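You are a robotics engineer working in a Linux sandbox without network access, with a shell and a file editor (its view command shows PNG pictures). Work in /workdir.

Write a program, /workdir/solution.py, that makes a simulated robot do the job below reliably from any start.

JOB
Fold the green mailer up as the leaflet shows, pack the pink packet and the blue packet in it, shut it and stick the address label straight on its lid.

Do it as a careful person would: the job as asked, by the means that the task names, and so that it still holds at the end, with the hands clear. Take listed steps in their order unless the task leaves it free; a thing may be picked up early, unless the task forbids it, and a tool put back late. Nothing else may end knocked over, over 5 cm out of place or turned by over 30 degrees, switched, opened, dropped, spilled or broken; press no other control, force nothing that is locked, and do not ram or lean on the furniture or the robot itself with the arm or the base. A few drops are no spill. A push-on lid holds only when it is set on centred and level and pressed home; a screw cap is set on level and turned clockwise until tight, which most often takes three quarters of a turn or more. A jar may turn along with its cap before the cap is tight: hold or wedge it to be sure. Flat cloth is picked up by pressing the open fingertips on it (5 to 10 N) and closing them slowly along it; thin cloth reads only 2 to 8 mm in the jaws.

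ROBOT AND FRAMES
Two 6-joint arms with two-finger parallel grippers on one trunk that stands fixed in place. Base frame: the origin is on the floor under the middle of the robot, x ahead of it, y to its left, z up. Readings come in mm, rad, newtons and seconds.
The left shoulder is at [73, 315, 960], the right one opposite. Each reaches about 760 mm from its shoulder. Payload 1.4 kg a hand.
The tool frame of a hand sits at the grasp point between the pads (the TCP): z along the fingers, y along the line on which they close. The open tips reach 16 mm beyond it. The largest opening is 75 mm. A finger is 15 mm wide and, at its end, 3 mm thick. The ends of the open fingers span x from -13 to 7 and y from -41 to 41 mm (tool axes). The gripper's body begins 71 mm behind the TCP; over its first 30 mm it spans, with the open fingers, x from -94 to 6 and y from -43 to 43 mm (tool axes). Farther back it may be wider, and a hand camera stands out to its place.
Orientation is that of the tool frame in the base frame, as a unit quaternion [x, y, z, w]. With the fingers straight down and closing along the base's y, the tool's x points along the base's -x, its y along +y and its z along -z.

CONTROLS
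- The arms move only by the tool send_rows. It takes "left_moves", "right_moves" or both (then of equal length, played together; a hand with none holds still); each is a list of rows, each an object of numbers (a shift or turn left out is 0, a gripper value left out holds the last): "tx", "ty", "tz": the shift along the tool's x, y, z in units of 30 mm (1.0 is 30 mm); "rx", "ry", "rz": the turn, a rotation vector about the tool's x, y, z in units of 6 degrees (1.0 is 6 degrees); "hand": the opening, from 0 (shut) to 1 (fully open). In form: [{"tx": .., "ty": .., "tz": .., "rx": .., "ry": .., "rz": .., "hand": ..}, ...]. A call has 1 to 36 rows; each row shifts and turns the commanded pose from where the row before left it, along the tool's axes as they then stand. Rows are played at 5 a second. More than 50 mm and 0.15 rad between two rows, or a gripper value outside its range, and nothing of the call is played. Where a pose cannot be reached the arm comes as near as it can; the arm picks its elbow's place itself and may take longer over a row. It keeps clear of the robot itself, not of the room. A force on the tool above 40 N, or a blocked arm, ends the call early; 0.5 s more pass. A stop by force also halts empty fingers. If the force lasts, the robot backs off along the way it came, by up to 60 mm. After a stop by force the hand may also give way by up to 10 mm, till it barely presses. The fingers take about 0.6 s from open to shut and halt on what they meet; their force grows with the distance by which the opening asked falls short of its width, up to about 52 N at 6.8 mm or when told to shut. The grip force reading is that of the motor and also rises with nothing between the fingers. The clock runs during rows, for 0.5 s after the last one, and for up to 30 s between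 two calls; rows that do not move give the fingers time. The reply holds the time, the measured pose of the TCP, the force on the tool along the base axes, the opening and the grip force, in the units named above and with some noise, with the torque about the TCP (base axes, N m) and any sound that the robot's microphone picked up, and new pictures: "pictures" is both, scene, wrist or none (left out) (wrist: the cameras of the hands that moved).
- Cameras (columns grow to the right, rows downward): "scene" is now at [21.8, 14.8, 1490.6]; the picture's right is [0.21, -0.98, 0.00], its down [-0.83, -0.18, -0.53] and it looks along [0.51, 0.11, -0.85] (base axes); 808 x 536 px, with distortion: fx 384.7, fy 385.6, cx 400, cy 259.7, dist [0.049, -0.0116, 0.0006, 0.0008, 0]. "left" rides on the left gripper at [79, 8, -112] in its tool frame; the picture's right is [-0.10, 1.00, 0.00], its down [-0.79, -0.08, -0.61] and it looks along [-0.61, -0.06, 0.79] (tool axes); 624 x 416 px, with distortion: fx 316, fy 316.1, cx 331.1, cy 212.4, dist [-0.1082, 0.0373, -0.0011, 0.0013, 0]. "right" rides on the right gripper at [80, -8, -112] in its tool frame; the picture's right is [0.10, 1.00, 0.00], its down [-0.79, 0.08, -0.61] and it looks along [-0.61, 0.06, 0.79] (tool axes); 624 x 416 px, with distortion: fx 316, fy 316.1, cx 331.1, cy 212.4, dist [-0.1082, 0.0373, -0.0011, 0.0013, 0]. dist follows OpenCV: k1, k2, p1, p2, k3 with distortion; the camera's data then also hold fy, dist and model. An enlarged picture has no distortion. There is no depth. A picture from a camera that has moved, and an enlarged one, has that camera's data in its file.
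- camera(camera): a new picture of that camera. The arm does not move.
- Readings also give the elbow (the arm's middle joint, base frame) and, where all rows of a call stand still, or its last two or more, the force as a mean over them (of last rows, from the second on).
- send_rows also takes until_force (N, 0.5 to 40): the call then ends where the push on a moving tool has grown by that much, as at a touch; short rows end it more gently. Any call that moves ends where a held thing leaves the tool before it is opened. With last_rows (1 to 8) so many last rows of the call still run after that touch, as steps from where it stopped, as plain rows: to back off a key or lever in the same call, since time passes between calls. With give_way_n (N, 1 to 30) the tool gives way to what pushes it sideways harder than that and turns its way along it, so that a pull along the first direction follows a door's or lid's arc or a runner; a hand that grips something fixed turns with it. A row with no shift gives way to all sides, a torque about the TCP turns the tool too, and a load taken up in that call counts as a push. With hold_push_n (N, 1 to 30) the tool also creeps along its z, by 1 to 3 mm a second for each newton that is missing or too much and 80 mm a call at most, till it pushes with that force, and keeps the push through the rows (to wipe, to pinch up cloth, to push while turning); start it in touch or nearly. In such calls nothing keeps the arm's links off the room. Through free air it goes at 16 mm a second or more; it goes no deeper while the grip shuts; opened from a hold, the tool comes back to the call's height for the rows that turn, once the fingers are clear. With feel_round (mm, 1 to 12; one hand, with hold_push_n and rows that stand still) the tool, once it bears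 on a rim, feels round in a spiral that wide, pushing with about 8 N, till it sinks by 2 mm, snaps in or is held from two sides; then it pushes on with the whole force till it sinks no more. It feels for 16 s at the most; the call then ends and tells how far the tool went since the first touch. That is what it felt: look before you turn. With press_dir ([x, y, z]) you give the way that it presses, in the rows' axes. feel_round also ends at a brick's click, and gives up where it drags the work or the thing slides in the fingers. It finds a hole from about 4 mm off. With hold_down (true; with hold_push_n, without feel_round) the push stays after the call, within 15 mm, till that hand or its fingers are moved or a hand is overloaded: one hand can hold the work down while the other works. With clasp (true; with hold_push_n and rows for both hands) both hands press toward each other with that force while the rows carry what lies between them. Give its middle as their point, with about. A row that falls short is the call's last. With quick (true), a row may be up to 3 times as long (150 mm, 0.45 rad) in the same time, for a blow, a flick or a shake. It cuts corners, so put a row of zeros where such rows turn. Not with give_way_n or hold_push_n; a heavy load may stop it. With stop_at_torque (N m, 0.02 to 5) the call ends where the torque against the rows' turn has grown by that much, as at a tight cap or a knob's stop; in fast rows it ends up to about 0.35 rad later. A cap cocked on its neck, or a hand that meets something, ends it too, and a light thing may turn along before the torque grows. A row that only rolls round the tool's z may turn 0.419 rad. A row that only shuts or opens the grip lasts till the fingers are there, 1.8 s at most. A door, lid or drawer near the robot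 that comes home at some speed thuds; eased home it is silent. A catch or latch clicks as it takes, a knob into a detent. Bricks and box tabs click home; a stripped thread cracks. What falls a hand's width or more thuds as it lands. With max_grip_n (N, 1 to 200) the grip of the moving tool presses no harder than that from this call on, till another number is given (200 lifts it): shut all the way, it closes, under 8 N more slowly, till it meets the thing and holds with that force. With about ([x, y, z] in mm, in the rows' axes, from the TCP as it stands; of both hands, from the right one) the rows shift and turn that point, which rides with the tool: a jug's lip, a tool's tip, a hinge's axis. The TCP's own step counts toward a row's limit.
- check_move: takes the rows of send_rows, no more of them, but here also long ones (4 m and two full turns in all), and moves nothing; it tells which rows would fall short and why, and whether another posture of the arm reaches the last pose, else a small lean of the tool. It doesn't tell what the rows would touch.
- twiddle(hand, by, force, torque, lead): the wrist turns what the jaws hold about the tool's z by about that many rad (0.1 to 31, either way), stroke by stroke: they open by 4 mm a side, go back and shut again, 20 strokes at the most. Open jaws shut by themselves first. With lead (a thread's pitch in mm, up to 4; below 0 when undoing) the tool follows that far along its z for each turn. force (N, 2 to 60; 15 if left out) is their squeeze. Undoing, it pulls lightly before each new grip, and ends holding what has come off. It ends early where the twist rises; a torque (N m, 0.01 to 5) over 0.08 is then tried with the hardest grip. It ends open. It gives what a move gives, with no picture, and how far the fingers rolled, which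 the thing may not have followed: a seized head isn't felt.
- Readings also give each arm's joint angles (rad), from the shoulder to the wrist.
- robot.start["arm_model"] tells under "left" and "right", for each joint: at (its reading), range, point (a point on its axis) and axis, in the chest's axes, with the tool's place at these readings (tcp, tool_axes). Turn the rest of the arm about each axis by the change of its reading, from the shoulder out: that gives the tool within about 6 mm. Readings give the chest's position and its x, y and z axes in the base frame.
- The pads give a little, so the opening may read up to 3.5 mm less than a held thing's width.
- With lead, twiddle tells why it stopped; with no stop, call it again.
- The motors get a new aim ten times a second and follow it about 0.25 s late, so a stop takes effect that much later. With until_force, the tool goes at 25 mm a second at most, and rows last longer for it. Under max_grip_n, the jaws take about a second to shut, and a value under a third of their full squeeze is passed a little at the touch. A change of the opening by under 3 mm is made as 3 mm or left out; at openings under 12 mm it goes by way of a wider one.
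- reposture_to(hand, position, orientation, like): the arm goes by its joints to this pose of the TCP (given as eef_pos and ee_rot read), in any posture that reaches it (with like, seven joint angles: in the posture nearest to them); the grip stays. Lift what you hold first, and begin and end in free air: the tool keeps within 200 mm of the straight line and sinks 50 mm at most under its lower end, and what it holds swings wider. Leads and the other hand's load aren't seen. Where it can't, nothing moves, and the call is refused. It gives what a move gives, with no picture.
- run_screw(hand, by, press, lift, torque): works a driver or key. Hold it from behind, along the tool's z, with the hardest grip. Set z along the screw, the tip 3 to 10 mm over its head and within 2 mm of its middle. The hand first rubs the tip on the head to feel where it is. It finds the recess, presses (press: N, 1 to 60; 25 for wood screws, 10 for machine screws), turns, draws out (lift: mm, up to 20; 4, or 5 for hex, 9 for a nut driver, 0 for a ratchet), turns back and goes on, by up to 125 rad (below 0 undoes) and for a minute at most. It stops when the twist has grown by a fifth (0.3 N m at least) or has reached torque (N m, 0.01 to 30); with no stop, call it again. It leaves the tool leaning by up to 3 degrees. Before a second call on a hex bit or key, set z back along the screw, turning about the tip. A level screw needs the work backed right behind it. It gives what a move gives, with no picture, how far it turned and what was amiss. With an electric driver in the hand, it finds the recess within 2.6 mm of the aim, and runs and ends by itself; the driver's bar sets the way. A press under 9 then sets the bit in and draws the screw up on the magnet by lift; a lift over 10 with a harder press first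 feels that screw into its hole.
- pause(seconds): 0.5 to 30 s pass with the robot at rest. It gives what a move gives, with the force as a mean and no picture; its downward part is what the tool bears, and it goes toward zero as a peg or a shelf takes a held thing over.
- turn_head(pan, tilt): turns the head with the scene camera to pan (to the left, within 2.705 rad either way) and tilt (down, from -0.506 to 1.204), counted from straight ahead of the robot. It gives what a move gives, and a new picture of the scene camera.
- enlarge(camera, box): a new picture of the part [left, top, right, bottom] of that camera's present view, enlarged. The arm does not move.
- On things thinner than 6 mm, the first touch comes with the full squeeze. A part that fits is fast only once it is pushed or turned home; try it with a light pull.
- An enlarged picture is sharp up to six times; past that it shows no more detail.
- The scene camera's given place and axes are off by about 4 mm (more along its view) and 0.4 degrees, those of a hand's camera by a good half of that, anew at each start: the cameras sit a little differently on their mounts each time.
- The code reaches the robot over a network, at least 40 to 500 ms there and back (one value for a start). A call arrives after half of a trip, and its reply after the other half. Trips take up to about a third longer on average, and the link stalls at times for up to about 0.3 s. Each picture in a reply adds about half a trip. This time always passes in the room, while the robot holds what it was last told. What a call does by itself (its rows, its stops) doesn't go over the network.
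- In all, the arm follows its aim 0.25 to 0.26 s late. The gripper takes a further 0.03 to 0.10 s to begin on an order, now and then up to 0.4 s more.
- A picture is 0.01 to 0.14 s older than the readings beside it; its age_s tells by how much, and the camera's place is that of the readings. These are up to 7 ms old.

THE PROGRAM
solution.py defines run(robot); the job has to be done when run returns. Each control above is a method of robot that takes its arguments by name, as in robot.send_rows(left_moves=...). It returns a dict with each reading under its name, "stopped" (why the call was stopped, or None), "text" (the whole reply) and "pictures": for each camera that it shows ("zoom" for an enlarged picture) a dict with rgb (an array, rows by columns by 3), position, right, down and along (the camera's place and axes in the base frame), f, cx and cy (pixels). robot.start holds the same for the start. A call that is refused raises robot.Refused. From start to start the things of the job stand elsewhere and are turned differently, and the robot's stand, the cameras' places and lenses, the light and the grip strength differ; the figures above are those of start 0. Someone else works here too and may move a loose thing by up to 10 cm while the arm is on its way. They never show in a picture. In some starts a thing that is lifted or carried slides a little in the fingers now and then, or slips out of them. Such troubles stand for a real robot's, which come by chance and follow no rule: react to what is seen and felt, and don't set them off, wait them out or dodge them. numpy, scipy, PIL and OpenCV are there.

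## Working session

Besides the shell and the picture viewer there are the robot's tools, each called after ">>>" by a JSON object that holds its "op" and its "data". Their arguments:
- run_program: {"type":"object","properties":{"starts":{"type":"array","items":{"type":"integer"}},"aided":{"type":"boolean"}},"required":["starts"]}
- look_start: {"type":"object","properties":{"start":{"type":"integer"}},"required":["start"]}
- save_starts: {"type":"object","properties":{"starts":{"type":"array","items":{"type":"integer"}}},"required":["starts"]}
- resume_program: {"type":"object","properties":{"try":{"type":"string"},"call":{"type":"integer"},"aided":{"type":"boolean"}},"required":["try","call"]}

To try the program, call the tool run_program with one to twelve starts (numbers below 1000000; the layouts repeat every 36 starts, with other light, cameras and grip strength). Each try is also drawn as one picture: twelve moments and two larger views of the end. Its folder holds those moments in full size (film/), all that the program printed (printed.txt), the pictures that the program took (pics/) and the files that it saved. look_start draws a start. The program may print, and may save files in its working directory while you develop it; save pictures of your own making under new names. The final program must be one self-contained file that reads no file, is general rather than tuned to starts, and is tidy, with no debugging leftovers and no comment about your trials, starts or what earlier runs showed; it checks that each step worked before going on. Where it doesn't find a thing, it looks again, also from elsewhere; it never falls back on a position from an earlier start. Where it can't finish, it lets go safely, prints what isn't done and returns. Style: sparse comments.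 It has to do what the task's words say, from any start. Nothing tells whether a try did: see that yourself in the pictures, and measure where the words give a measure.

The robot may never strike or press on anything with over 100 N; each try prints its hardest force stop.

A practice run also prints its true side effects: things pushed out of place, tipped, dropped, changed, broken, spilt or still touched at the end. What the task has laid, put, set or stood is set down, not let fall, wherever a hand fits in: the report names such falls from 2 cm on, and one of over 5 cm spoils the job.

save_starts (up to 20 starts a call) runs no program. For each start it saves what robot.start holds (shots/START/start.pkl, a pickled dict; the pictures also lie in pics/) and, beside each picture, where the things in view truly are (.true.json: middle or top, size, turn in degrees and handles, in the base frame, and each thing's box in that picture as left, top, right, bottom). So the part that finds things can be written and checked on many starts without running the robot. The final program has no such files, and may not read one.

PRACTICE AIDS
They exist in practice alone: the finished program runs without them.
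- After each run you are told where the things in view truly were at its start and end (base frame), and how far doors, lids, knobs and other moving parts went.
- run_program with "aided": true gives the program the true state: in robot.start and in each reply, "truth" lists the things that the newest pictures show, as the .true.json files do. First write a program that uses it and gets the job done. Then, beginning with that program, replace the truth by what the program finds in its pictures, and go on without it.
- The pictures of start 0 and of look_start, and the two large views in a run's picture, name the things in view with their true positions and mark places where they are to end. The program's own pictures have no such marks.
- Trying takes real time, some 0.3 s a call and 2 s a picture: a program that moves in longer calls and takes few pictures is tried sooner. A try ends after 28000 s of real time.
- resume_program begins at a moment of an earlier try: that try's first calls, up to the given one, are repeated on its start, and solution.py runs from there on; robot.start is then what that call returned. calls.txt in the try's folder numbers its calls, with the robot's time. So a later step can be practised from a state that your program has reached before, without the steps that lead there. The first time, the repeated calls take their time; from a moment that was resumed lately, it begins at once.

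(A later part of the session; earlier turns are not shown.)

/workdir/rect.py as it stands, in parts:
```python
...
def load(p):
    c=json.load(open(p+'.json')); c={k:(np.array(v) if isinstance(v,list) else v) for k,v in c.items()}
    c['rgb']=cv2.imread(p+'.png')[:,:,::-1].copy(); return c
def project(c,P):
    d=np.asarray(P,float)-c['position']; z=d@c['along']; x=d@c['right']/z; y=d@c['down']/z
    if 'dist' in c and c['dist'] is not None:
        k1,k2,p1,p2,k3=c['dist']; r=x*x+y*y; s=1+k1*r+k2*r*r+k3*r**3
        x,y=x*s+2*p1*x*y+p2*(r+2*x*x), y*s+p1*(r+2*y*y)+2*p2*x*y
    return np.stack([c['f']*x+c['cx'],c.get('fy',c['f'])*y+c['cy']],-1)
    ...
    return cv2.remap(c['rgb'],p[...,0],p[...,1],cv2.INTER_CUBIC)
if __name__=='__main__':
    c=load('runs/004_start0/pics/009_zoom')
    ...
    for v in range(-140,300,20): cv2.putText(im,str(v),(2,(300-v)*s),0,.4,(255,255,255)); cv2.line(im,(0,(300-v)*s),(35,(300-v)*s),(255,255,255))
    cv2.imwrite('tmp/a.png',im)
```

>>> {"op": "run_program", "data": {"starts": [25]}}

```text
start 25: the program ran to its end; ended at 103 s after 106 calls; force stops 0; side effects: none; picture: runs/005_start25/film.png
truly, at the start (base frame, mm): green mailer middle [390.0, -9.0, 742.0], turned -90.0 degrees; pink packet middle [367.0, 291.0, 749.0], turned -114.0 degrees; green mailer inside top [394.0, -9.0, 743.0], turned -90.0 degrees; blue packet middle [596.0, 221.0, 749.0], turned 99.0 degrees; address label middle [543.0, -362.0, 815.0], turned -86.0 degrees; green mailer right front ear middle [301.0, -120.0, 742.0], turned to -0.0 degrees (shut 90.0, open 0.0); green mailer right outer wall middle [390.0, -129.0, 742.0], turned to 0.0 degrees (shut 90.0, open 0.0); green mailer right wall top middle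 [390.0, -163.0, 742.0], turned to -0.0 degrees (shut 90.0, open 0.0); green mailer right inner wall middle [390.0, -198.0, 742.0], turned to -0.0 degrees (shut 90.0, open 0.0); green mailer front wall middle [300.0, -9.0, 742.0], turned to -0.0 degrees (shut 90.0, open 0.0); green mailer left front ear middle [301.0, 102.0, 742.0], turned to 0.0 degrees (shut 90.0, open 0.0); green mailer right back ear middle [479.0, -120.0, 742.0], turned to -0.0 degrees (shut 90.0, open 0.0); green mailer left wall top middle [390.0, 146.0, 742.0], turned to -0.0 degrees (shut 90.0, open 0.0); green mailer left outer wall middle [390.0, 111.0, 742.0], turned to 0.0 degrees (shut 90.0, open 0.0); green mailer left inner wall middle [390.0, 181.0, 742.0], turned to -0.0 degrees (shut 90.0, open 0.0); green mailer back wall middle [481.0, -8.0, 742.0], turned to -0.1 degrees (shut 90.0, open 0.0)
truly, at the end (base frame, mm): green mailer middle [390.0, -9.0, 742.0], turned -90.0 degrees; pink packet middle [367.0, 291.0, 749.0], turned -114.0 degrees; green mailer inside top [394.0, -9.0, 743.0], turned -90.0 degrees; blue packet middle [596.0, 221.0, 749.0], turned 99.0 degrees; address label middle [543.0, -362.0, 815.0], turned -86.0 degrees; green mailer right inner wall middle [390.0, -198.0, 742.0], turned to -0.0 degrees (shut 90.0, open 0.0); green mailer left inner wall middle [390.0, 181.0, 742.0], turned to -0.0 degrees (shut 90.0, open 0.0); green mailer right front ear middle [301.0, -120.0, 742.0], turned to -0.0 degrees (shut 90.0, open 0.0); green mailer right wall top middle [390.0, -163.0, 742.0], turned to -0.0 degrees (shut 90.0, open 0.0); green mailer left front ear middle [301.0, 102.0, 742.0], turned to 0.0 degrees (shut 90.0, open 0.0); green mailer left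 wall top middle [390.0, 146.0, 742.0], turned to -0.0 degrees (shut 90.0, open 0.0); green mailer right outer wall middle [390.0, -129.0, 742.0], turned to 0.0 degrees (shut 90.0, open 0.0); green mailer left outer wall middle [390.0, 111.0, 742.0], turned to 0.0 degrees (shut 90.0, open 0.0); label feeder middle [580.0, -359.0, 777.0], turned -86.0 degrees; teal swab middle [543.0, -539.0, 755.0], turned 1.0 degrees
truly, parts that move: green mailer right front ear turns from 90 (shut) to 0 (open) degrees: -0 at the start, -0 to -0 on the way, -0 at the end; green mailer right outer wall turns from 90 (shut) to 0 (open) degrees: 0 at the start, 0 to 0 on the way, 0 at the end; green mailer right wall top turns from 90 (shut) to 0 (open) degrees: -0 at the start, -0 to -0 on the way, -0 at the end; green mailer right inner wall turns from 90 (shut) to 0 (open) degrees: -0 at the start, -0 to -0 on the way, -0 at the end; green mailer front wall turns from 90 (shut) to 0 (open) degrees: -0 at the start, -0 to -0 on the way, -0 at the end; green mailer left front ear turns from 90 (shut) to 0 (open) degrees: 0 at the start, 0 to 0 on the way, 0 at the end; green mailer right back ear turns from 90 (shut) to 0 (open) degrees: -0 at the start, -0 to -0 on the way, -0 at the end; green mailer left wall top turns from 90 (shut) to 0 (open) degrees: -0 at the start, -0 to -0 on the way, -0 at the end
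```

```bash
cd /workdir; d=$(ls -d runs/* | tail -1); ls $d; cat $d/log.txt | head -36
```

```text
calls.txt
film
film.png
log.pkl
log.txt
pics
printed.txt
solution.py
left 2.2 [1.8 1.3 2.4] [0.7 0.  0.5] [1.6, 0.1, 1.1] None
right 4.5 [-1.1 -1.1 -1. ] [-0.3  0.7  0.2] [0.4, 1.2, -1.0] None
left 7.6 [-1.8  0.7  1.8] [-0.5  0.1  0. ] [-3.4, 2.9, -0.2] None
left 8.4 [-1.6  0.5  1.8] [-0.5  0.  -0.1] [-2.4, 1.5, -0.3] None
left 9.2 [-1.6  0.5  1.8] [-0.5  0.  -0.1] [-1.9, 1.4, -0.7] None
left 11.3 [2.3 0.8 5. ] [-0.5 -0.5  0.7] [-0.9, 0.6, 0.8] None
left 12.2 [2.3 0.8 5.2] [-0.5 -0.5  0.8] [0.5, 0.0, 0.4] None
left 13.0 [2.3 0.8 5.2] [-0.5 -0.5  0.8] [-0.2, 0.0, 1.5] None
left 15.3 [0.  2.5 1.7] [0.  0.  0.7] [-2.6, 1.7, 0.3] None
left 16.1 [0.  2.5 1.8] [0.  0.  0.8] [-1.4, 2.2, 0.5] None
left 17.0 [0.  2.5 1.8] [0.  0.  0.8] [-1.3, 1.0, -0.7] None
left 19.0 [ 1.   1.5 -3.9] [0.6 0.4 0.4] [2.0, -1.4, -0.4] None
left 19.9 [ 1.2  1.7 -3.9] [0.6 0.3 0.6] [2.2, -1.2, -1.1] None
left 20.7 [ 1.2  1.7 -3.9] [0.6 0.3 0.6] [1.4, -1.0, -0.2] None
left 23.2 [-2.6  1.4  1.9] [ 0.3  0.3 -0.6] [-2.1, 1.2, 0.7] None
left 24.0 [-2.6  1.4  2. ] [ 0.3  0.3 -0.7] [-2.2, 2.2, 0.3] None
left 24.9 [-2.6  1.4  2. ] [ 0.3  0.3 -0.7] [-1.3, 1.2, 0.4] None
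left 27.9 [ 0.2 -0.4 -2.6] [ 0.8  0.3 -0.3] [2.0, -0.8, -1.5] None
left 28.8 [ 0.2 -0.2 -2.7] [ 0.8  0.3 -0.3] [1.1, -1.3, -1.0] None
left 29.6 [ 0.2 -0.2 -2.7] [ 0.8  0.3 -0.3] [2.1, -1.2, -0.8] None
left 34.9 [ 1.7  0.2 -1.4] [-0.1  0.3  0.8] [1.6, -1.0, -0.8] None
left 35.7 [ 1.5  0.  -1.5] [-0.1  0.4  0.7] [1.1, -0.6, -0.6] None
left 36.6 [ 1.5  0.  -1.5] [-0.1  0.4  0.7] [1.3, 0.2, -1.0] None
left 38.8 [-1.1  2.1  2.4] [ 0.7 -0.2 -0.3] [-3.2, 1.0, 0.1] None
left 39.7 [-1.1  2.   2.5] [ 0.7 -0.3 -0.4] [-1.8, -0.1, 0.5] None
left 40.5 [-1.1  2.   2.5] [ 0.7 -0.3 -0.4] [-2.7, 0.0, 0.7] None
left 45.0 [-0.6  1.   2.3] [-0.2  0.1 -0. ] [-2.2, 4.4, 0.2] None
left 45.8 [-0.5  1.   2.4] [-0.2  0.1 -0. ] [-1.8, 2.5, 1.0] None
left 46.7 [-0.5  1.   2.4] [-0.2  0.1 -0. ] [-1.0, 2.4, 0.5] None
left 49.3 [-0.4  0.  -2.9] [ 0.4  0.5 -0.5] [4.1, -1.7, -1.1] None
left 50.2 [-0.2  0.5 -3.1] [ 0.6  0.5 -0.4] [2.5, -1.2, -1.3] None
left 51.0 [-0.2  0.5 -3.1] [ 0.6  0.5 -0.4] [3.1, -1.8, -0.8] None
left 54.1 [ 0.7 -2.2 -4.1] [0.3 0.6 0.3] [-0.3, -0.8, -0.3] None
right 56.7 [-2.   0.   2.5] [ 0.8 -0.3  0. ] [-5.0, -2.0, -0.4] None
right 57.6 [-2.   0.   2.5] [ 0.9 -0.3  0. ] [-1.9, -2.4, -0.4] None
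right 58.4 [-2.   0.   2.5] [ 0.9 -0.3  0. ] [-3.0, -2.6, -1.1] None
```

```bash
cd /workdir; cat > mont.py <<'E'
import sys,cv2,numpy as np,os
def mont(files,out,cols=3,w=620,gain=1.0,crop=None):
    ims=[]
    for f in files:
        im=cv2.imread(f)
        if crop: im=im[crop[1]:crop[3],crop[0]:crop[2]]
        h=int(w*im.shape[0]/im.shape[1]) if not ims else ims[0].shape[0]
        im=cv2.resize(im,(w,h),interpolation=cv2.INTER_AREA if w<im.shape[1] else cv2.INTER_CUBIC)
        if gain!=1: im=(255*(im/255.)**(1/gain)).astype(np.uint8)
        cv2.putText(im,os.path.basename(f)[:-4],(4,14),0,.5,(0,255,255),1); ims.append(im)
    while len(ims)%cols: ims.append(ims[0]*0)
    cv2.imwrite(out,np.vstack([np.hstack(ims[i:i+cols]) for i in range(0,len(ims),cols)]))
if __name__=='__main__':
    import argparse
    p=argparse.ArgumentParser(); p.add_argument('files',nargs='+'); p.add_argument('-o',default='tmp/a.png'); p.add_argument('-c',type=int,default=3); p.add_argument('-w',type=int,default=520); p.add_argument('-g',type=float,default=1.4); p.add_argument('--crop',type=int,nargs=4)
    a=p.parse_args(); mont(a.files,a.o,a.c,a.w,a.g,a.crop)
E
d=runs/005_start25; python3 mont.py $(ls $d/pics/*_left.png | sed -n 2,7p) $(ls $d/pics/*_scene.png | sed -n '6p;7p;10p')
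```

```text
(no output)
```

View /workdir/tmp/a.png

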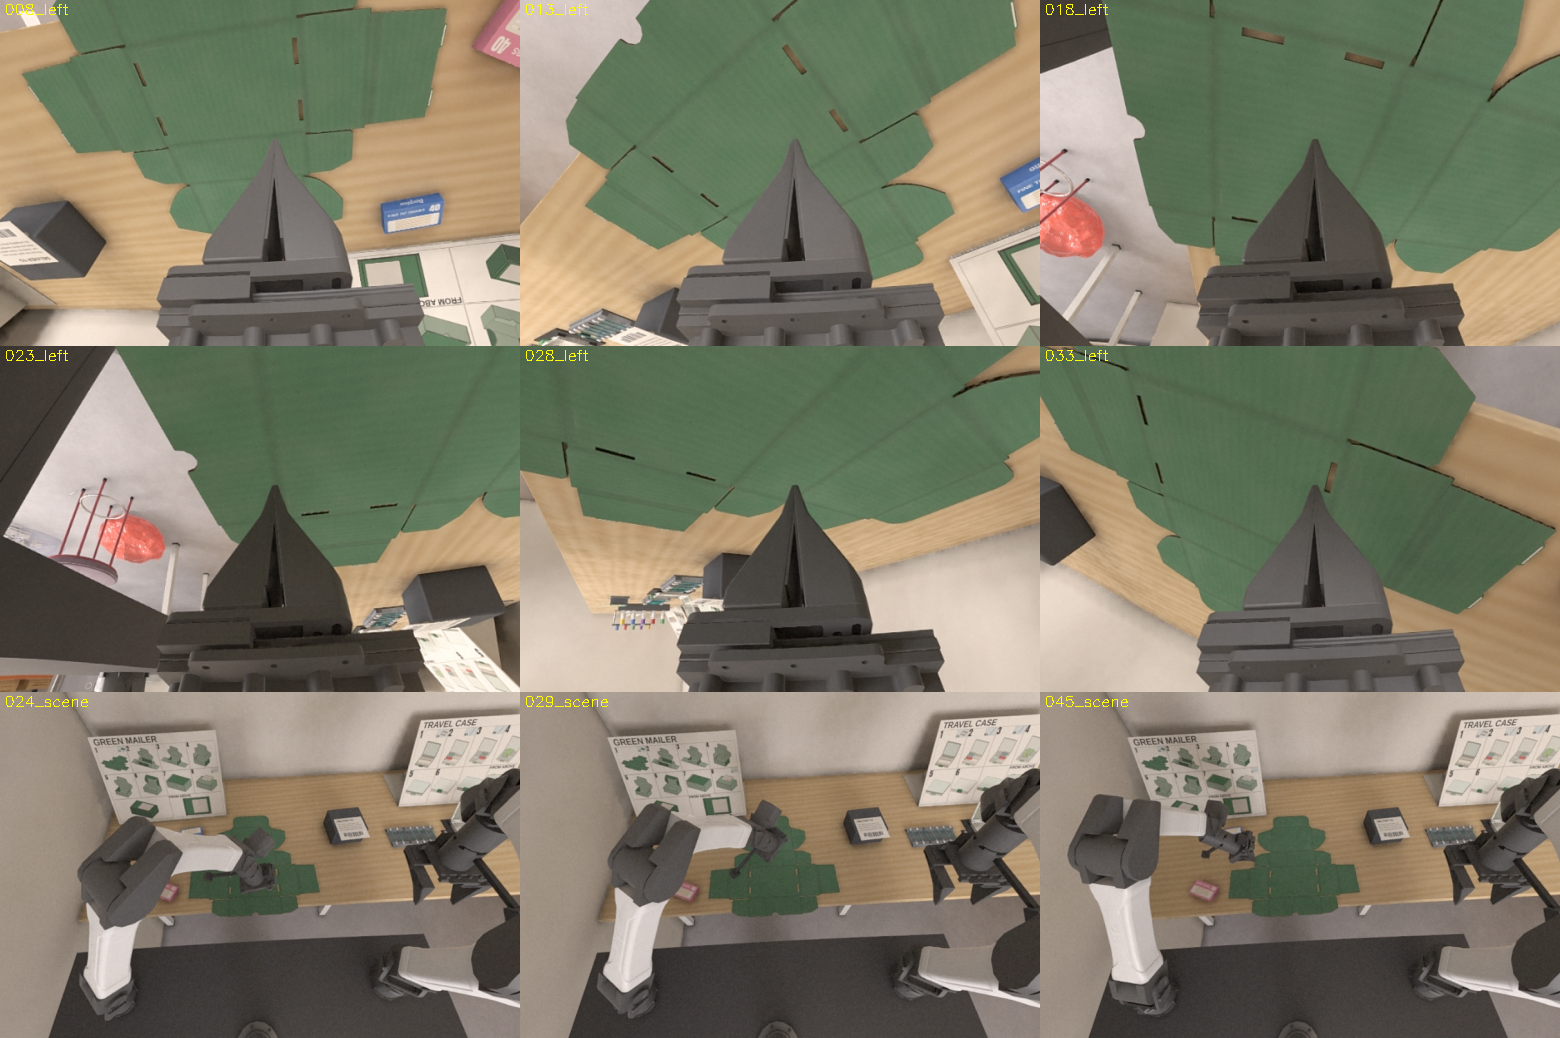

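```bash
cd /workdir; cat > calib0.py <<'E'
import cv2,json,pickle,glob,numpy as np,sys
from rect import load,project
from scipy.spatial.transform import Rotation as Rot
from scipy.optimize import least_squares
np.set_printoptions(precision=2,suppress=True,linewidth=160)
half=[(10.5,-122.2),(85.3,-122.2),(85.3,-120.5),(115.3,-118.2),(139.5,-104.5),(139.5,-65.5),(136,-62.5),None,(140,-60.3),(152,-60.3),(152,-56.5),(218.8,-53.5),(218.8,-44),None,(218.8,-18),(218.8,18),None,(218.8,44),(218.8,53.5),(152,56.5),(152,60.3),(140,60.3),None,(136,62.5),(139.5,65.5),(139.5,104.5),(115.3,118.2),(92,120),None,(95,129),(105,137),(118,152),(131,172),(131,211),(77.7,229),(77.7,236.5),(72.5,236.5),(72.5,271.5),(70.8,280),(66,287),(59,291.8),(50.5,293.5),(0,293.5)]
segs=[(a,b) for a,b in zip(half,half[1:]) if a and b]
for v0 in(18.7,-43.3):
    q=[(79.3,v0),(79.3,v0+24.6),(83.7,v0+24.6),(83.7,v0)]
    segs+=[(q[i],q[(i+1)%4]) for i in range(4)]
segs+=[((-b[0],b[1]),(-a[0],a[1])) for a,b in segs]
PT=[];NR=[];ID=[]
for i,(a,b) in enumerate(segs):
    a=np.array(a);b=np.array(b);L=np.linalg.norm(b-a);t=(b-a)/L;n=max(1,int(L/3))
    for k in range(n): PT.append(a+(b-a)*(k+.5)/n); NR.append([t[1],-t[0]]); ID.append(i)
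PT=np.c_[np.array(PT),np.zeros(len(PT))];NR=np.c_[np.array(NR),np.zeros(len(NR))];ID=np.array(ID)
def green(rgb):
    f=cv2.GaussianBlur(rgb.astype(np.float32),(0,0),.6)
    return f[...,1]-np.maximum(f[...,0],f[...,2]),f
def moved(c,x,piv):
    R=Rot.from_rotvec(x[3:]).as_matrix(); d=dict(c)
    d['position']=piv+R@(c['position']-piv)+x[:3]
    for k in('right','down','along'): d[k]=R@c[k]
    return d
def ortho(c):
    A=np.array([c['right'],c['down'],c['along']]); U,_,V=np.linalg.svd(A); A=U@V
    c['right'],c['down'],c['along']=A; return c
def fingermask(c):
    m=np.zeros(c['rgb'].shape[:2],np.uint8)
    if m.shape[0]==416: cv2.fillPoly(m,[np.array([(315,155),(345,155),(375,215),(425,280),(440,325),(530,335),(530,416),(170,416),(175,305),(230,300),(245,255),(290,205)])],1)
    return m
def fit(c,W,piv,ranges=(45,30,20,12,8,5,3,3)):
    g,f=green(c['rgb']); m=fingermask(c); h,w=g.shape
    P=PT@W[:3,:3].T+W[:3,3]; N=NR@W[:3,:3].T
    x=np.zeros(6)
    for rg in ranges:
        d=moved(c,x,piv); z=(P-d['position'])@d['along']
        p=project(d,P); T=np.cross([0,0,1],N); t=project(d,P+T)-p; t/=np.linalg.norm(t,axis=1)[:,None]; n=np.c_[t[:,1],-t[:,0]]
        n*=np.sign(np.sum(n*(project(d,P+N)-p),1))[:,None]
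        rr=np.linalg.norm(P-d['position'],axis=1)/np.maximum(z,1e-3)
        ok=(z>20)&(rr<1.8)&(p[:,0]>3)&(p[:,0]<w-4)&(p[:,1]>3)&(p[:,1]<h-4)
        s=np.arange(-rg-2,rg+2.01,.5); q=(p[:,None]+n[:,None]*s[None,:,None]).astype(np.float32)
        G=cv2.remap(g,q[...,0],q[...,1],cv2.INTER_LINEAR,borderMode=cv2.BORDER_REPLICATE); M=cv2.remap(m,q[...,0],q[...,1],cv2.INTER_NEAREST)
        lev=np.median(g[g>8]); Gc=np.clip(G,0,lev)/lev
        D=Gc[:,:-4]-Gc[:,4:]; D[M[:,2:-2]>0]=0; sc=s[2:-2]
        k=np.argmax(D*(1-.3*np.abs(sc)/rg),1); i=np.arange(len(k)); ok&=D[i,k]>.4
        ww=np.where(np.abs(sc[None]-sc[k][:,None])<=1.5,np.maximum(D,0),0); off=(ww*sc).sum(1)/np.maximum(ww.sum(1),1e-6)
        tgt=(p+n*off[:,None])[ok]; nn=n[ok]; Pk=P[ok]
        fn=lambda x:np.r_[np.sum((project(moved(c,x,piv),Pk)-tgt)*nn,1),x[:3]/30,x[3:]/.2]
        s_=least_squares(fn,x,loss='cauchy',f_scale=max(.7,rg/5),x_scale=[1,1,1,.005,.005,.005]); x=s_.x
    res=fn(x)[:-6]
    return x,res,np.where(ok)[0],s_.jac
def frame(x,y,yaw,z=743):
    W=np.eye(4);W[:3,:3]=Rot.from_euler('z',yaw,degrees=True).as_matrix();W[:3,3]=[x,y,z];return W
def pose(r,h):
    T=np.eye(4); T[:3,:3]=Rot.from_quat(r[h+'_ee_rot']).as_matrix(); T[:3,3]=r[h+'_eef_pos']; return T
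if __name__=='__main__':
    d='runs/005_start25'; log=pickle.load(open(d+'/log.pkl','rb')); W=frame(390,-8.6,-90)
    c=ortho(load(d+'/pics/004_zoom')); x,res,ok,J=fit(c,W,W[:3,3],(15,8,5,3,3)); print('scene',x[:3],np.degrees(x[3:]),np.median(abs(res)))
    print([ (int(i),round(float(np.median(res[ID[ok]==i])),1)) for i in np.unique(ID[ok]) if abs(np.median(res[ID[ok]==i]))>.5])
    out=[]
    for f in sorted(glob.glob(d+'/pics/*.png')):
        n,h=f.split('/')[-1][:-4].split('_'); n=int(n)
        if h not in('left','right') or n==0: continue
        c=ortho(load(f[:-4])); r=log[n-1]; T=pose(r,h)
        x,res,ok,J=fit(c,W,T[:3,3]); 
        print(n,h,x[:3],np.degrees(x[3:]),'tool',np.degrees(T[:3,:3].T@x[3:]),len(res),np.round(np.median(abs(res)),2),np.array(r[h+'_joint angles']))
        out.append((h,r,x,J))
        im=c['rgb'][:,:,::-1].copy(); dd=moved(c,x,T[:3,3])
        for p in project(dd,(PT@W[:3,:3].T+W[:3,3])[ok]): cv2.circle(im,tuple(np.round(p).astype(int).tolist()),1,(0,0,255))
        cv2.imwrite(f'tmp/f{n:03d}.png',im)
    pickle.dump(out,open('tmp/cal.pkl','wb'))
E
python3 calib0.py
```

```text
scene [-1.66 -1.15  6.15] [ 0.2  -0.31 -0.34] 0.42707902496232075
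[(5, 0.6), (9, -0.6), (12, 1.1), (14, 0.8), (17, 0.8), (18, 0.8), (19, 1.7), (20, 1.0), (21, 1.1), (22, 0.5), (26, 0.8), (34, 1.6), (35, 0.7), (38, 1.7), (39, 1.2), (41, -1.0), (45, 0.7), (49, -0.5), (52, 1.0), (54, 0.8), (55, 0.6), (57, 0.6), (58, 0.9), (59, 1.8), (60, 1.2), (61, 1.3), (63, -0.5), (66, 1.0), (67, 0.9), (73, 0.7), (74, 1.7), (75, 0.5), (78, 1.9), (79, 1.1)]
8 left [-2.51 -2.1   2.43] [-1.81 -1.25 -2.04] tool [ 1.81 -1.23  2.05] 362 0.45 [0.58 0.66 0.   1.25 1.22 1.56 0.58]
13 left [ 0.28 -1.57  1.55] [-1.76 -0.69 -1.99] tool [ 1.22 -1.46  1.98] 353 0.41 [0.62 0.76 0.   1.36 1.01 1.57 0.12]
18 left [ 0.58 -2.96 -0.05] [-1.65 -0.55 -2.06] tool [ 0.07 -1.74  2.06] 215 0.14 [ 0.71  0.92  0.    1.2   1.02  1.57 -0.49]
23 left [-1.23 -1.8   1.35] [-1.87 -1.5  -2.08] tool [-0.7  -1.87  2.46] 168 0.16 [ 0.81  0.59  0.    1.82  0.49  1.34 -0.72]
28 left [-1.34 -0.24  3.69] [-1.1  -1.64 -3.11] tool [ 1.18 -1.93  2.91] 246 0.19 [ 0.64  0.71  0.    1.63  0.29  1.5  -0.13]
33 left [-1.58 -0.49  3.32] [-1.35 -2.2  -2.54] tool [ 2.01 -0.69  2.93] 269 0.36 [0.46 0.51 0.   2.06 0.33 1.34 0.83]Traceback (most recent call last):
  File "/workdir/calib0.py", line 65, in <module>
    c=ortho(load(f[:-4])); r=log[n-1]; T=pose(r,h)
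                                         ~~~~^^^^^
  File "/workdir/calib0.py", line 56, in pose
    T=np.eye(4); T[:3,:3]=Rot.from_quat(r[h+'_ee_rot']).as_matrix(); T[:3,3]=r[h+'_eef_pos']; return T
                                        ~^^^^^^^^^^^^^
KeyError: 'left_ee_rot'
```

```bash
cd /workdir; ls runs/005_start25/pics/*.png | xargs -n1 basename | tr '\n' ' '; sed -n 30,46p runs/005_start25/calls.txt | tr '\n' ';'; python3 -c "
import pickle
log=pickle.load(open('runs/005_start25/log.pkl','rb'))
print(len(log)); print(log[8]); print(log[7])
for i in range(30,42): print(i, log[i]['text'][:60].replace('\n',' '))"
```

```text
000_left.png 000_right.png 000_scene.png 003_scene.png 004_zoom.png 008_left.png 009_scene.png 013_left.png 014_scene.png 018_left.png 019_scene.png 023_left.png 024_scene.png 028_left.png 029_scene.png 033_left.png 034_scene.png 039_left.png 040_scene.png 044_left.png 045_scene.png 050_left.png 051_scene.png 055_left.png 056_scene.png 062_right.png 063_scene.png 067_right.png 068_scene.png 072_right.png 073_scene.png 077_right.png 078_scene.png 082_right.png 083_scene.png 087_right.png 088_scene.png 093_right.png 094_scene.png 098_right.png 099_scene.png 104_right.png 105_scene.png 109_right.png 110_scene.png 30 27.9 s send_rows;31 28.8 s send_rows;32 29.6 s send_rows;33 29.8 s camera;34 30.0 s camera;35 34.9 s send_rows;36 35.7 s send_rows;37 36.6 s send_rows;38 36.7 s camera;39 36.9 s camera;40 38.8 s send_rows;41 39.7 s send_rows;42 40.5 s send_rows;43 40.6 s camera;44 40.9 s camera;45 45.0 s send_rows;46 45.8 s send_rows;107
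{'stopped': None, 'text': 'taken', 'taken': '', 'pictures': {'left': {'position': array([ 299. ,   69.2, 1013.4]), 'right': array([ 0.0985,  0.9951, -0.0071]), 'down': array([ 0.7861, -0.0734,  0.6137]), 'along': array([ 0.6101, -0.0661, -0.7895]), 'f': 316.0, 'cx': 331.1, 'cy': 212.4, 'fy': 316.1, 'dist': array([-0.1082,  0.0373, -0.0011,  0.0013,  0.    ]), 'model': 'radial', 'age_s': 0.054}}, 'h': 'left'}
{'stopped': None, 'text': "t: 9.2\nleft_eef_pos: [378.4, 60.5, 901.8]\nleft_ee_rot: [0.001, 1.0, -0.004, 0.0]\nleft_wrist_force: [-1.9, 1.4, -0.7]\nleft_mean force: [-2.27, 1.77, -0.34]\nleft_ft_torque: [-0.06, 0.02, -0.02]\nleft_opening: 0.0\nleft_grip_force: 42.1\nleft_joint angles: [0.583, 0.663, 0.0, 1.251, 1.223, 1.564, 0.581]\nleft_elbow: [212.0, 199.9, 1167.9]\nright_eef_pos: [198.9, -401.1, 999.0]\nright_ee_rot: [-0.002, 1.0, -0.003, -0.006]\nright_wrist_force: [-0.5, -0.2, -1.6]\nright_mean force: [0.14, 0.45, -0.89]\nright_ft_torque: [-0.04, -0.04, -0.03]\nright_opening: 75.0\nright_grip_force: 0.0\nright_joint angles: [-0.496, -0.232, 0.0, 1.955, 1.426, 1.58, -0.499]\nright_elbow: [24.0, -281.0, 1217.1]\nleft joints allow a turn about the tool's z of: [2.793, -1.396]\nchest position: [-0.1, 0.0, 959.9]\nchest axes: [[1.0, 0.0, 0.0], [0.0, 1.0, 0.0], [0.0, 0.0, 1.0]]\nhead pan, tilt: [-0.047, 1.028]", 't': 9.2, 'left_eef_pos': [378.4, 60.5, 901.8], 'left_ee_rot': [0.001, 1.0, -0.004, 0.0], 'left_wrist_force': [-1.9, 1.4, -0.7], 'left_mean force': [-2.27, 1.77, -0.34], 'left_ft_torque': [-0.06, 0.02, -0.02], 'left_opening': 0.0, 'left_grip_force': 42.1, 'left_joint angles': [0.583, 0.663, 0.0, 1.251, 1.223, 1.564, 0.581], 'left_elbow': [212.0, 199.9, 1167.9], 'right_eef_pos': [198.9, -401.1, 999.0], 'right_ee_rot': [-0.002, 1.0, -0.003, -0.006], 'right_wrist_force':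 [-0.5, -0.2, -1.6], 'right_mean force': [0.14, 0.45, -0.89], 'right_ft_torque': [-0.04, -0.04, -0.03], 'right_opening': 75.0, 'right_grip_force': 0.0, 'right_joint angles': [-0.496, -0.232, 0.0, 1.955, 1.426, 1.58, -0.499], 'right_elbow': [24.0, -281.0, 1217.1], "left joints allow a turn about the tool's z of": [2.793, -1.396], 'chest position': [-0.1, 0.0, 959.9], 'chest axes': [[1.0, 0.0, 0.0], [0.0, 1.0, 0.0], [0.0, 0.0, 1.0]], 'head pan, tilt': [-0.047, 1.028], 'pictures': {}, 'cmd': array([[ -1.,   0.,   0., 380.],
       [  0.,   1.,   0.,  60.],
       [  0.,   0.,  -1., 900.],
       [  0.,   0.,   0.,   1.]]), 'h': 'left'}
30 t: 27.9 left_eef_pos: [350.2, 79.6, 787.4] left_ee_rot: [-0.
31 t: 28.8 left_eef_pos: [350.2, 79.8, 787.3] left_ee_rot: [-0.
32 t: 29.6 left_eef_pos: [350.2, 79.8, 787.3] left_ee_rot: [-0.
33 taken
34 taken
35 t: 34.9 left_eef_pos: [301.7, 120.2, 788.6] left_ee_rot: [0.
36 t: 35.7 left_eef_pos: [301.5, 120.0, 788.5] left_ee_rot: [0.
37 t: 36.6 left_eef_pos: [301.5, 120.0, 788.5] left_ee_rot: [0.
38 taken
39 taken
40 t: 38.8 left_eef_pos: [448.9, 132.1, 792.4] left_ee_rot: [0.
41 t: 39.7 left_eef_pos: [448.9, 132.0, 792.5] left_ee_rot: [0.
```

```bash
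cd /workdir; sed -i "s/        c=ortho(load(f\[:-4\])); r=log\[n-1\]; T=pose(r,h)/        c=ortho(load(f[:-4])); k=[i for i,l in enumerate(log) if i and h in l['pictures'] and np.allclose(l['pictures'][h]['position'],c['position'])][0]; r=log[k-1]; T=pose(r,h)/" calib0.py; python3 calib0.py | tail -20
```

```text
8 left [-2.51 -2.1   2.43] [-1.81 -1.25 -2.04] tool [ 1.81 -1.23  2.05] 362 0.45 [0.58 0.66 0.   1.25 1.22 1.56 0.58]
13 left [ 0.28 -1.57  1.55] [-1.76 -0.69 -1.99] tool [ 1.22 -1.46  1.98] 353 0.41 [0.62 0.76 0.   1.36 1.01 1.57 0.12]
18 left [ 0.58 -2.96 -0.05] [-1.65 -0.55 -2.06] tool [ 0.07 -1.74  2.06] 215 0.14 [ 0.71  0.92  0.    1.2   1.02  1.57 -0.49]
23 left [-1.23 -1.8   1.35] [-1.87 -1.5  -2.08] tool [-0.7  -1.87  2.46] 168 0.16 [ 0.81  0.59  0.    1.82  0.49  1.34 -0.72]
28 left [-1.34 -0.24  3.69] [-1.1  -1.64 -3.11] tool [ 1.18 -1.93  2.91] 246 0.19 [ 0.64  0.71  0.    1.63  0.29  1.5  -0.13]
33 left [-1.58 -0.49  3.32] [-1.35 -2.2  -2.54] tool [ 2.01 -0.69  2.93] 269 0.36 [0.46 0.51 0.   2.06 0.33 1.34 0.83]
39 left [ 0.63 -4.29  3.77] [-2.15 -1.73 -1.86] tool [-1.75 -1.02  2.64] 204 0.23 [ 0.59  0.37  0.    2.2   0.55  1.22 -1.49]
44 left [ 1.44 -0.53  6.11] [-1.71 -3.22 -1.8 ] tool [-1.06 -1.7   3.54] 392 0.19 [ 0.21  0.66  0.    1.8   0.48  0.82 -1.29]
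50 left [-2.2  -2.77 -2.53] [-1.14  0.28 -1.35] tool [ 1.53 -0.19  0.91] 166 0.22 [0.78 1.01 0.   1.13 1.17 2.16 0.93]
55 left [-2.72 -2.22  3.27] [-1.57 -1.33 -2.24] tool [ 2.06 -0.05  2.24] 243 0.23 [0.43 0.64 0.   1.52 1.   1.58 1.12]
62 right [  3.25 -10.35   0.58] [-4.62  1.06 -2.97] tool [4.64 1.02 2.95] 293 0.44 [0.58 0.65 0.   1.26 1.21 1.56 0.58]
67 right [  3.83 -13.     1.35] [-4.65  1.37 -2.72] tool [3.41 3.47 2.68] 296 0.42 [0.63 0.76 0.   1.36 1.01 1.57 0.12]
72 right [  2.05 -14.99   0.87] [-4.44  0.83 -2.82] tool [0.8  4.46 2.81] 259 0.27 [ 0.72  0.92  0.    1.2   1.02  1.57 -0.49]
77 right [  1.81 -21.08  -5.93] [-4.46  2.02 -3.18] tool [-0.82  4.46  3.68] 164 0.17 [ 0.81  0.58  0.    1.82  0.49  1.34 -0.72]
82 right [ -0.02 -13.28  -8.01] [-3.03  2.79 -2.88] tool [1.54 4.11 2.45] 217 0.15 [ 0.65  0.71  0.    1.63  0.28  1.49 -0.13]
87 right [  1.23 -10.66  -5.55] [-4.23  2.96 -2.69] tool [4.97 0.43 3.  ] 203 0.22 [0.45 0.51 0.   2.07 0.32 1.34 0.82]
93 right [  0.4  -19.3   -0.47] [-5.05  2.73 -2.58] tool [-3.67  3.02  4.13] 178 0.41 [ 0.59  0.37  0.    2.19  0.56  1.22 -1.49]
98 right [-4.62 -7.41 -4.74] [-3.07  5.79 -1.89] tool [-2.84  3.03  5.4 ] 366 0.25 [ 0.21  0.66  0.    1.8   0.47  0.82 -1.28]
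104 right [  9.61 -11.26   2.65] [-4.19 -1.64 -1.64] tool [ 4.49 -1.41  0.91] 134 0.15 [0.79 1.01 0.   1.14 1.16 2.16 0.94]
109 right [ 3.24 -9.17 -0.04] [-4.3   2.36 -2.73] tool [ 4.81 -0.86  2.76] 212 0.18 [0.43 0.64 0.   1.52 1.   1.58 1.12]
```

```bash
cd /workdir; cat > calib1.py <<'E'
import pickle,numpy as np
from calib0 import *
st=pickle.load(open('shots/25/start.pkl','rb'))
J6=[0,1,3,4,5,6]
class Arm:
    def __init__(s,m,chest):
        s.q0=np.array(m['at'])[J6]; s.p=np.array(m['point'])[J6]+chest; s.a=np.array(m['axis'])[J6]; s.a/=np.linalg.norm(s.a,axis=1)[:,None]
        s.T=np.eye(4); s.T[:3,:3]=Rot.from_matrix(np.array(m['tool_axes']).T).as_matrix(); s.T[:3,3]=np.array(m['tcp'])+chest
    def fk(s,q):
        M=np.eye(4); A=[];P=[];Ms=[]
        for a,p,d in zip(s.a,s.p,q-s.q0):
            A.append(M[:3,:3]@a); P.append(M[:3,:3]@p+M[:3,3])
            E=np.eye(4); E[:3,:3]=Rot.from_rotvec(a*d).as_matrix(); E[:3,3]=p-E[:3,:3]@p; M=M@E; Ms.append(M)
        return M@s.T,np.array(A),np.array(P)
arms={h:Arm(st['arm_model'][h],np.array([0,0,960.])) for h in('left','right')}
data=pickle.load(open('tmp/cal.pkl','rb'))
for h in arms:
    D=[d for d in data if d[0]==h]; rows=[];ys=[]
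    for _,r,x,Jc in D:
        q=np.array(r[h+'_joint angles'])[J6]; T,A,P=arms[h].fk(q); M=pose(r,h)
        J=np.vstack([np.cross(A,T[:3,3]-P).T,A.T])
        dq=np.linalg.solve(J,x)
        print(h,T[:3,3]-M[:3,3],np.degrees(Rot.from_matrix(T[:3,:3]@M[:3,:3].T).as_rotvec()),'dq',np.degrees(dq),'q',q)
    print(arms[h].fk(np.array([0,0,np.pi/2,np.pi/2,np.pi/2,0])))
E
python3 calib1.py
```

```text
left [-0.28 -0.58  0.05] [-0.02 -0.01 -0.  ] dq [ 0.27 -2.27  2.98 -2.74 -0.83 -1.77] q [0.58 0.66 1.25 1.22 1.56 0.58]
left [-0.18  0.17 -0.39] [ 0.03  0.03 -0.04] dq [-0.05 -1.42  1.87 -2.04 -1.04 -2.03] q [0.62 0.76 1.36 1.01 1.57 0.12]
left [ 0.7  -0.12  0.39] [-0.1  -0.12  0.01] dq [ 0.08 -1.29  2.11 -2.32 -0.89 -1.98] q [ 0.71  0.92  1.2   1.02  1.57 -0.49]
left [-0.12 -0.14 -0.08] [-0.09  0.05 -0.07] dq [ 0.17 -1.61  2.66 -3.   -0.67 -1.85] q [ 0.81  0.59  1.82  0.49  1.34 -0.72]
left [ 0.11  0.65 -0.54] [0.07 0.02 0.08] dq [-0.13 -1.7   2.75 -2.81 -1.5  -2.89] q [ 0.64  0.71  1.63  0.29  1.5  -0.13]
left [ 0.51 -0.1   0.19] [-0.02  0.01 -0.01] dq [ 0.01 -1.56  2.02 -2.47 -0.85 -2.45] q [0.46 0.51 2.06 0.33 1.34 0.83]
left [ 0.56 -0.29  0.22] [-0.05 -0.11 -0.08] dq [ 0.13 -1.75  1.58 -1.83 -0.88 -1.82] q [ 0.59  0.37  2.2   0.55  1.22 -1.49]
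left [ 0.6  -0.04  0.48] [-0.03 -0.06  0.09] dq [-0.43 -1.64  2.08 -2.09 -1.43 -2.72] q [ 0.21  0.66  1.8   0.48  0.82 -1.29]
left [ 0.44 -0.11  0.  ] [-0.05  0.05  0.05] dq [ 0.26 -1.14  2.34 -2.64 -0.8  -1.5 ] q [0.78 1.01 1.13 1.17 2.16 0.93]
left [-0.35 -0.19 -0.15] [-0.01  0.07 -0.03] dq [ 0.2  -1.93  2.39 -2.33 -0.85 -2.05] q [0.43 0.64 1.52 1.   1.58 1.12]
(array([[  -1.  ,    0.  ,    0.  ,  281.04],
       [   0.  ,    1.  ,   -0.  ,  299.99],
       [  -0.  ,   -0.  ,   -1.  , 1043.75],
       [   0.  ,    0.  ,    0.  ,    1.  ]]), array([[ 0.,  0., -1.],
       [ 0.,  1.,  0.],
       [ 0.,  1., -0.],
       [ 0.,  1., -0.],
       [ 1., -0.,  0.],
       [-0.,  0.,  1.]]), array([[  60.  ,  300.  ,  919.1 ],
       [  79.95,  299.99,  960.  ],
       [  80.  ,  299.96, 1224.01],
       [ 325.02,  299.96, 1284.04],
       [ 364.51,  299.98, 1210.03],
       [ 325.  ,  299.98, 1174.74]]))
right [-0.33  0.62  0.13] [-0.01  0.08  0.12] dq [-0.36  2.54 -4.17  5.04  3.3   2.56] q [0.58 0.65 1.26 1.21 1.56 0.58]
right [-0.01 -0.17  0.3 ] [ 0.01  0.02 -0.04] dq [-0.79  2.69 -4.45  5.6   2.98  1.89] q [0.63 0.76 1.36 1.01 1.57 0.12]
right [-0.34  0.27 -0.14] [ 0.03 -0.02  0.12] dq [-0.78  2.11 -3.36  4.81  2.8   2.04] q [ 0.72  0.92  1.2   1.02  1.57 -0.49]
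right [-0.16  0.3  -0.25] [0.04 0.02 0.03] dq [-1.53  1.28 -1.2   4.26  1.97  1.24] q [ 0.81  0.58  1.82  0.49  1.34 -0.72]
right [-0.37  0.02  0.04] [-0.05 -0.08  0.04] dq [-0.79  1.73 -2.52  4.73  1.68  1.45] q [ 0.65  0.71  1.63  0.28  1.49 -0.13]
right [0.16 0.35 0.25] [ 0.04 -0.1   0.04] dq [-0.48  1.82 -2.94  5.26  2.96  1.59] q [0.45 0.51 2.07 0.32 1.34 0.82]
right [-0.33 -0.16 -0.39] [ 0.05  0.07 -0.04] dq [-1.57  1.69 -2.66  5.69  2.7   1.03] q [ 0.59  0.37  2.19  0.56  1.22 -1.49]
right [-0.1   0.09 -0.14] [ 0.03 -0.06 -0.12] dq [-0.15  2.25 -4.43  7.23  2.09  1.84] q [ 0.21  0.66  1.8   0.47  0.82 -1.28]
right [-0.09 -0.21  0.12] [0.11 0.16 0.08] dq [-0.65  2.76 -4.35  4.5   3.9   2.  ] q [0.79 1.01 1.14 1.16 2.16 0.94]
right [-0.3  -0.04 -0.53] [-0.09 -0.01  0.05] dq [-0.32  2.92 -4.94  5.98  2.86  2.46] q [0.43 0.64 1.52 1.   1.58 1.12]
(array([[  -1.  ,   -0.  ,   -0.  ,  280.96],
       [  -0.  ,    1.  ,   -0.  , -299.97],
       [   0.  ,   -0.  ,   -1.  , 1043.7 ],
       [   0.  ,    0.  ,    0.  ,    1.  ]]), array([[ 0.,  0.,  1.],
       [-0.,  1.,  0.],
       [-0.,  1., -0.],
       [-0.,  1., -0.],
       [-1., -0.,  0.],
       [-0., -0., -1.]]), array([[  60.  , -300.  ,  919.1 ],
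       [  80.05, -299.95,  960.  ],
       [  80.03, -299.92, 1223.96],
       [ 325.03, -300.  , 1283.94],
       [ 364.5 , -300.  , 1210.01],
       [ 325.  , -300.  , 1174.64]]))
```

```bash
cd /workdir; cat > kin.py <<'E'
import numpy as np
from scipy.spatial.transform import Rotation as Rot
def rot(a,t):
    K=np.array([[0,-a[2],a[1]],[a[2],0,-a[0]],[-a[1],a[0],0]]); return np.eye(3)+np.sin(t)*K+(1-np.cos(t))*K@K
Q0=np.array([0,0,np.pi/2,np.pi/2,np.pi/2,0])
def fk(h,q):
    s=1 if h=='left' else -1
    A=np.array([[0,0,-s],[0,1,0],[0,1,0],[0,1,0],[s,0,0],[0,0,s]],float)
    P=np.array([[60,0,919],[80,0,960],[80,0,1224],[325,0,1284],[325,0,1210],[325,0,1174.7]])+[0,300*s,0]
    R=np.eye(3);t=np.zeros(3);AA=[];PP=[]
    for a,p,d in zip(A,P,q-Q0):
        AA.append(R@a);PP.append(R@p+t); E=rot(a,d); t=R@(p-E@p)+t; R=R@E
    T=np.eye(4);T[:3,:3]=R@np.diag([-1.,1,-1]);T[:3,3]=R@[281,300*s,1043.7]+t
    return T,np.array(AA),np.array(PP)
def grav(h,q):
    T,A,P=fk(h,q)
    cm=[(1,(P[1]+P[2])/2,1.4),(2,(P[2]+P[3])/2,1.0),(3,(P[3]+P[4])/2,.45),(4,P[5],.35),(5,(T@[-35,0,-105,1])[:3],.7)]
    return np.array([sum(np.cross(c-P[i],[0,0,-9.81*m])@A[i] for k,c,m in cm if k>=i)/1000 for i in range(6)])
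E
cat > calib2.py <<'E'
import pickle,numpy as np
from calib0 import *
from kin import *
J6=[0,1,3,4,5,6]
data=pickle.load(open('tmp/cal.pkl','rb'))
def H(x):
    T=np.eye(4);T[:3,:3]=Rot.from_rotvec(x[3:]).as_matrix();T[:3,3]=x[:3];return T
for h in('left','right'):
    D=[d for d in data if d[0]==h]
    for mode in range(4):
        def res(p,show=False):
            o=[]
            for _,r,x,Jc in D:
                q=np.array(r[h+'_joint angles'])[J6]; g=grav(h,q)
                dq=p[:6]+(mode&1)*p[6:12]*g+(mode>>1)*p[12:18]*(q-[.6,.65,1.5,.8,1.5,0])
                T0=fk(h,q)[0]; T=H(np.r_[p[24:27],0,0,p[27]*0])@fk(h,q+dq)[0]@H(p[18:24])
                e=np.r_[T[:3,3]-T0[:3,3],Rot.from_matrix(T[:3,:3]@T0[:3,:3].T).as_rotvec()]-x
                if show: print(e[:3],np.degrees(e[3:]),g)
                o+=[e[:3]/.5,e[3:]/.003]
            o+=[p[:6]/.07,p[6:12]/[.003,.003,.003,.02,.02,.02],p[12:18]/.02,p[18:21]/2,p[21:24]/.005,p[24:27]/.5,p[27:]]
            return np.concatenate(o)
        s=least_squares(res,np.zeros(28),x_scale='jac'); p=s.x
        print(h,mode,round(s.cost,1),'c',np.degrees(p[:6]),'k',np.degrees(p[6:12]),'g',np.degrees(p[12:18]),'cam',p[18:21],np.degrees(p[21:24]),p[24:27])
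        if mode==1: res(p,True)
E
python3 calib2.py
```

```text
left 0 100.3 c [-0.03 -0.85  1.37 -2.24 -1.16 -2.21] k [-0.  0.  0.  0. -0. -0.] g [-0. -0. -0. -0.  0. -0.] cam [ 0.75  0.11 -1.53] [-0.1  -0.08  0.01] [-1.64  0.78  0.26]
left 1 73.2 c [ 0.01 -2.42  1.48 -2.15 -1.06 -2.14] k [-0.    0.13  0.03  0.17  0.13  0.88] g [ 0. -0.  0.  0.  0. -0.] cam [ 0.61  0.11 -0.97] [-0.02 -0.12  0.01] [-0.92  0.41 -0.49]
[ 1.4   0.3  -1.27] [ 0.04  0.25 -0.13] [ 0.    9.98  4.88 -0.04  0.04 -0.  ]
[-0.74 -0.14 -0.72] [-0.07 -0.18 -0.19] [ 0.   10.38  4.67 -0.05  0.01 -0.  ]
[-0.06  0.36  0.28] [-0.24 -0.01 -0.11] [ 0.   11.27  4.66 -0.05 -0.03  0.  ]
[ 0.87 -0.21  2.06] [-0.22  0.25 -0.21] [ 0.    9.    4.42  0.31  0.08 -0.  ]
[-0.19 -0.45  0.03] [0.13 0.1  0.73] [ 0.   10.33  4.93  0.66  0.03  0.  ]
[-1.   -0.36  1.24] [-0.08  0.12  0.27] [ 0.    7.94  3.89  0.31  0.16 -0.02]
[ 0.47  0.76 -0.4 ] [-0.36 -0.11 -0.19] [ 0.    6.62  3.64  0.03  0.13 -0.  ]
[-0.39 -0.84 -1.47] [0.27 0.2  0.06] [0.   9.29 4.19 0.26 0.32 0.  ]
[-0.24  0.25  1.76] [-0.06  0.29 -0.29] [ 0.   11.43  4.39 -0.28 -0.26  0.03]
[ 0.82 -0.08 -1.02] [-0.02  0.09  0.08] [ 0.    9.53  4.61 -0.04  0.05  0.  ]
left 2 70.7 c [ 0.04 -1.35  1.75 -2.23 -1.01 -2.1 ] k [-0. -0.  0.  0. -0.  0.] g [ 0.33  1.12  0.02 -0.07  0.24 -0.  ] cam [ 0.9   0.26 -0.93] [ 0.01 -0.03  0.01] [-0.64  0.23 -0.53]
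left 3 61.8 c [ 0.04 -0.79  0.48 -2.31 -1.01 -2.09] k [ 0.   -0.06  0.28  0.53  0.28  0.9 ] g [ 0.29  1.84  0.56  0.65  0.29 -0.03] cam [ 0.76  0.22 -0.76] [ 0.03 -0.05  0.01] [-0.63  0.23 -0.22]
right 0 395.3 c [-0.3   1.2  -1.19  4.02  2.98  2.51] k [-0. -0. -0.  0.  0. -0.] g [ 0. -0.  0.  0. -0.  0.] cam [-0.07  2.02 -0.6 ] [-0.33 -0.34 -0.02] [6.96 0.28 0.93]
right 1 267.8 c [-0.44  1.95 -0.65  4.44  3.06  2.29] k [-0.   -0.02 -0.4   1.46 -3.39  1.11] g [ 0. -0.  0.  0. -0. -0.] cam [ 1.02  2.   -0.21] [-0.23 -0.14 -0.02] [ 4.39 -0.59  0.66]
[-0.12 -0.47  0.06] [0.43 0.12 0.31] [ 0.    9.93  4.89 -0.03  0.04 -0.  ]
[-1.9   0.79 -0.18] [ 0.33 -0.29  0.07] [ 0.   10.37  4.68 -0.04  0.01 -0.  ]
[-0.42 -0.6   0.93] [-0.1  -0.11  0.19] [ 0.   11.25  4.67 -0.05 -0.03  0.  ]
[0.11 4.81 2.62] [-0.38 -0.16  0.06] [ 0.    8.99  4.41  0.31  0.08 -0.  ]
[ 0.08 -1.41  0.28] [-0.8   0.06 -0.83] [ 0.   10.37  4.95  0.68  0.03 -0.  ]
[-0.11  1.41  0.2 ] [ 0.43  0.44 -0.46] [ 0.    7.91  3.86  0.31  0.16 -0.02]
[-1.03  2.51 -0.9 ] [0.13 0.17 0.12] [ 0.    6.66  3.63  0.02  0.13 -0.  ]
[-0.73 -3.82 -2.8 ] [ 0.37 -0.29 -0.39] [0.   9.3  4.2  0.26 0.32 0.  ]
[-1.   -1.17  0.45] [-0.06 -0.    0.29] [ 0.   11.41  4.4  -0.27 -0.26  0.03]
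[ 0.75 -1.47 -1.32] [ 0.16 -0.61  0.18] [ 0.    9.56  4.6  -0.05  0.05  0.  ]
right 2 192.2 c [-0.44  2.45 -3.16  4.53  2.9   2.32] k [-0. -0.  0. -0.  0. -0.] g [-1.68  0.06  0.8  -0.37  1.42  0.03] cam [ 0.79  2.02 -3.05] [-0.19 -0.05 -0.02] [ 2.63 -1.88  0.04]
right 3 186.8 c [-0.44  1.81 -3.95  4.55  2.88  2.32] k [-0.    0.07  0.16  0.3   0.54  0.53] g [-1.7  -0.05  1.27  0.11  1.59  0.01] cam [ 0.81  2.04 -2.76] [-0.21 -0.06 -0.02] [ 2.59 -1.91  0.16]
```

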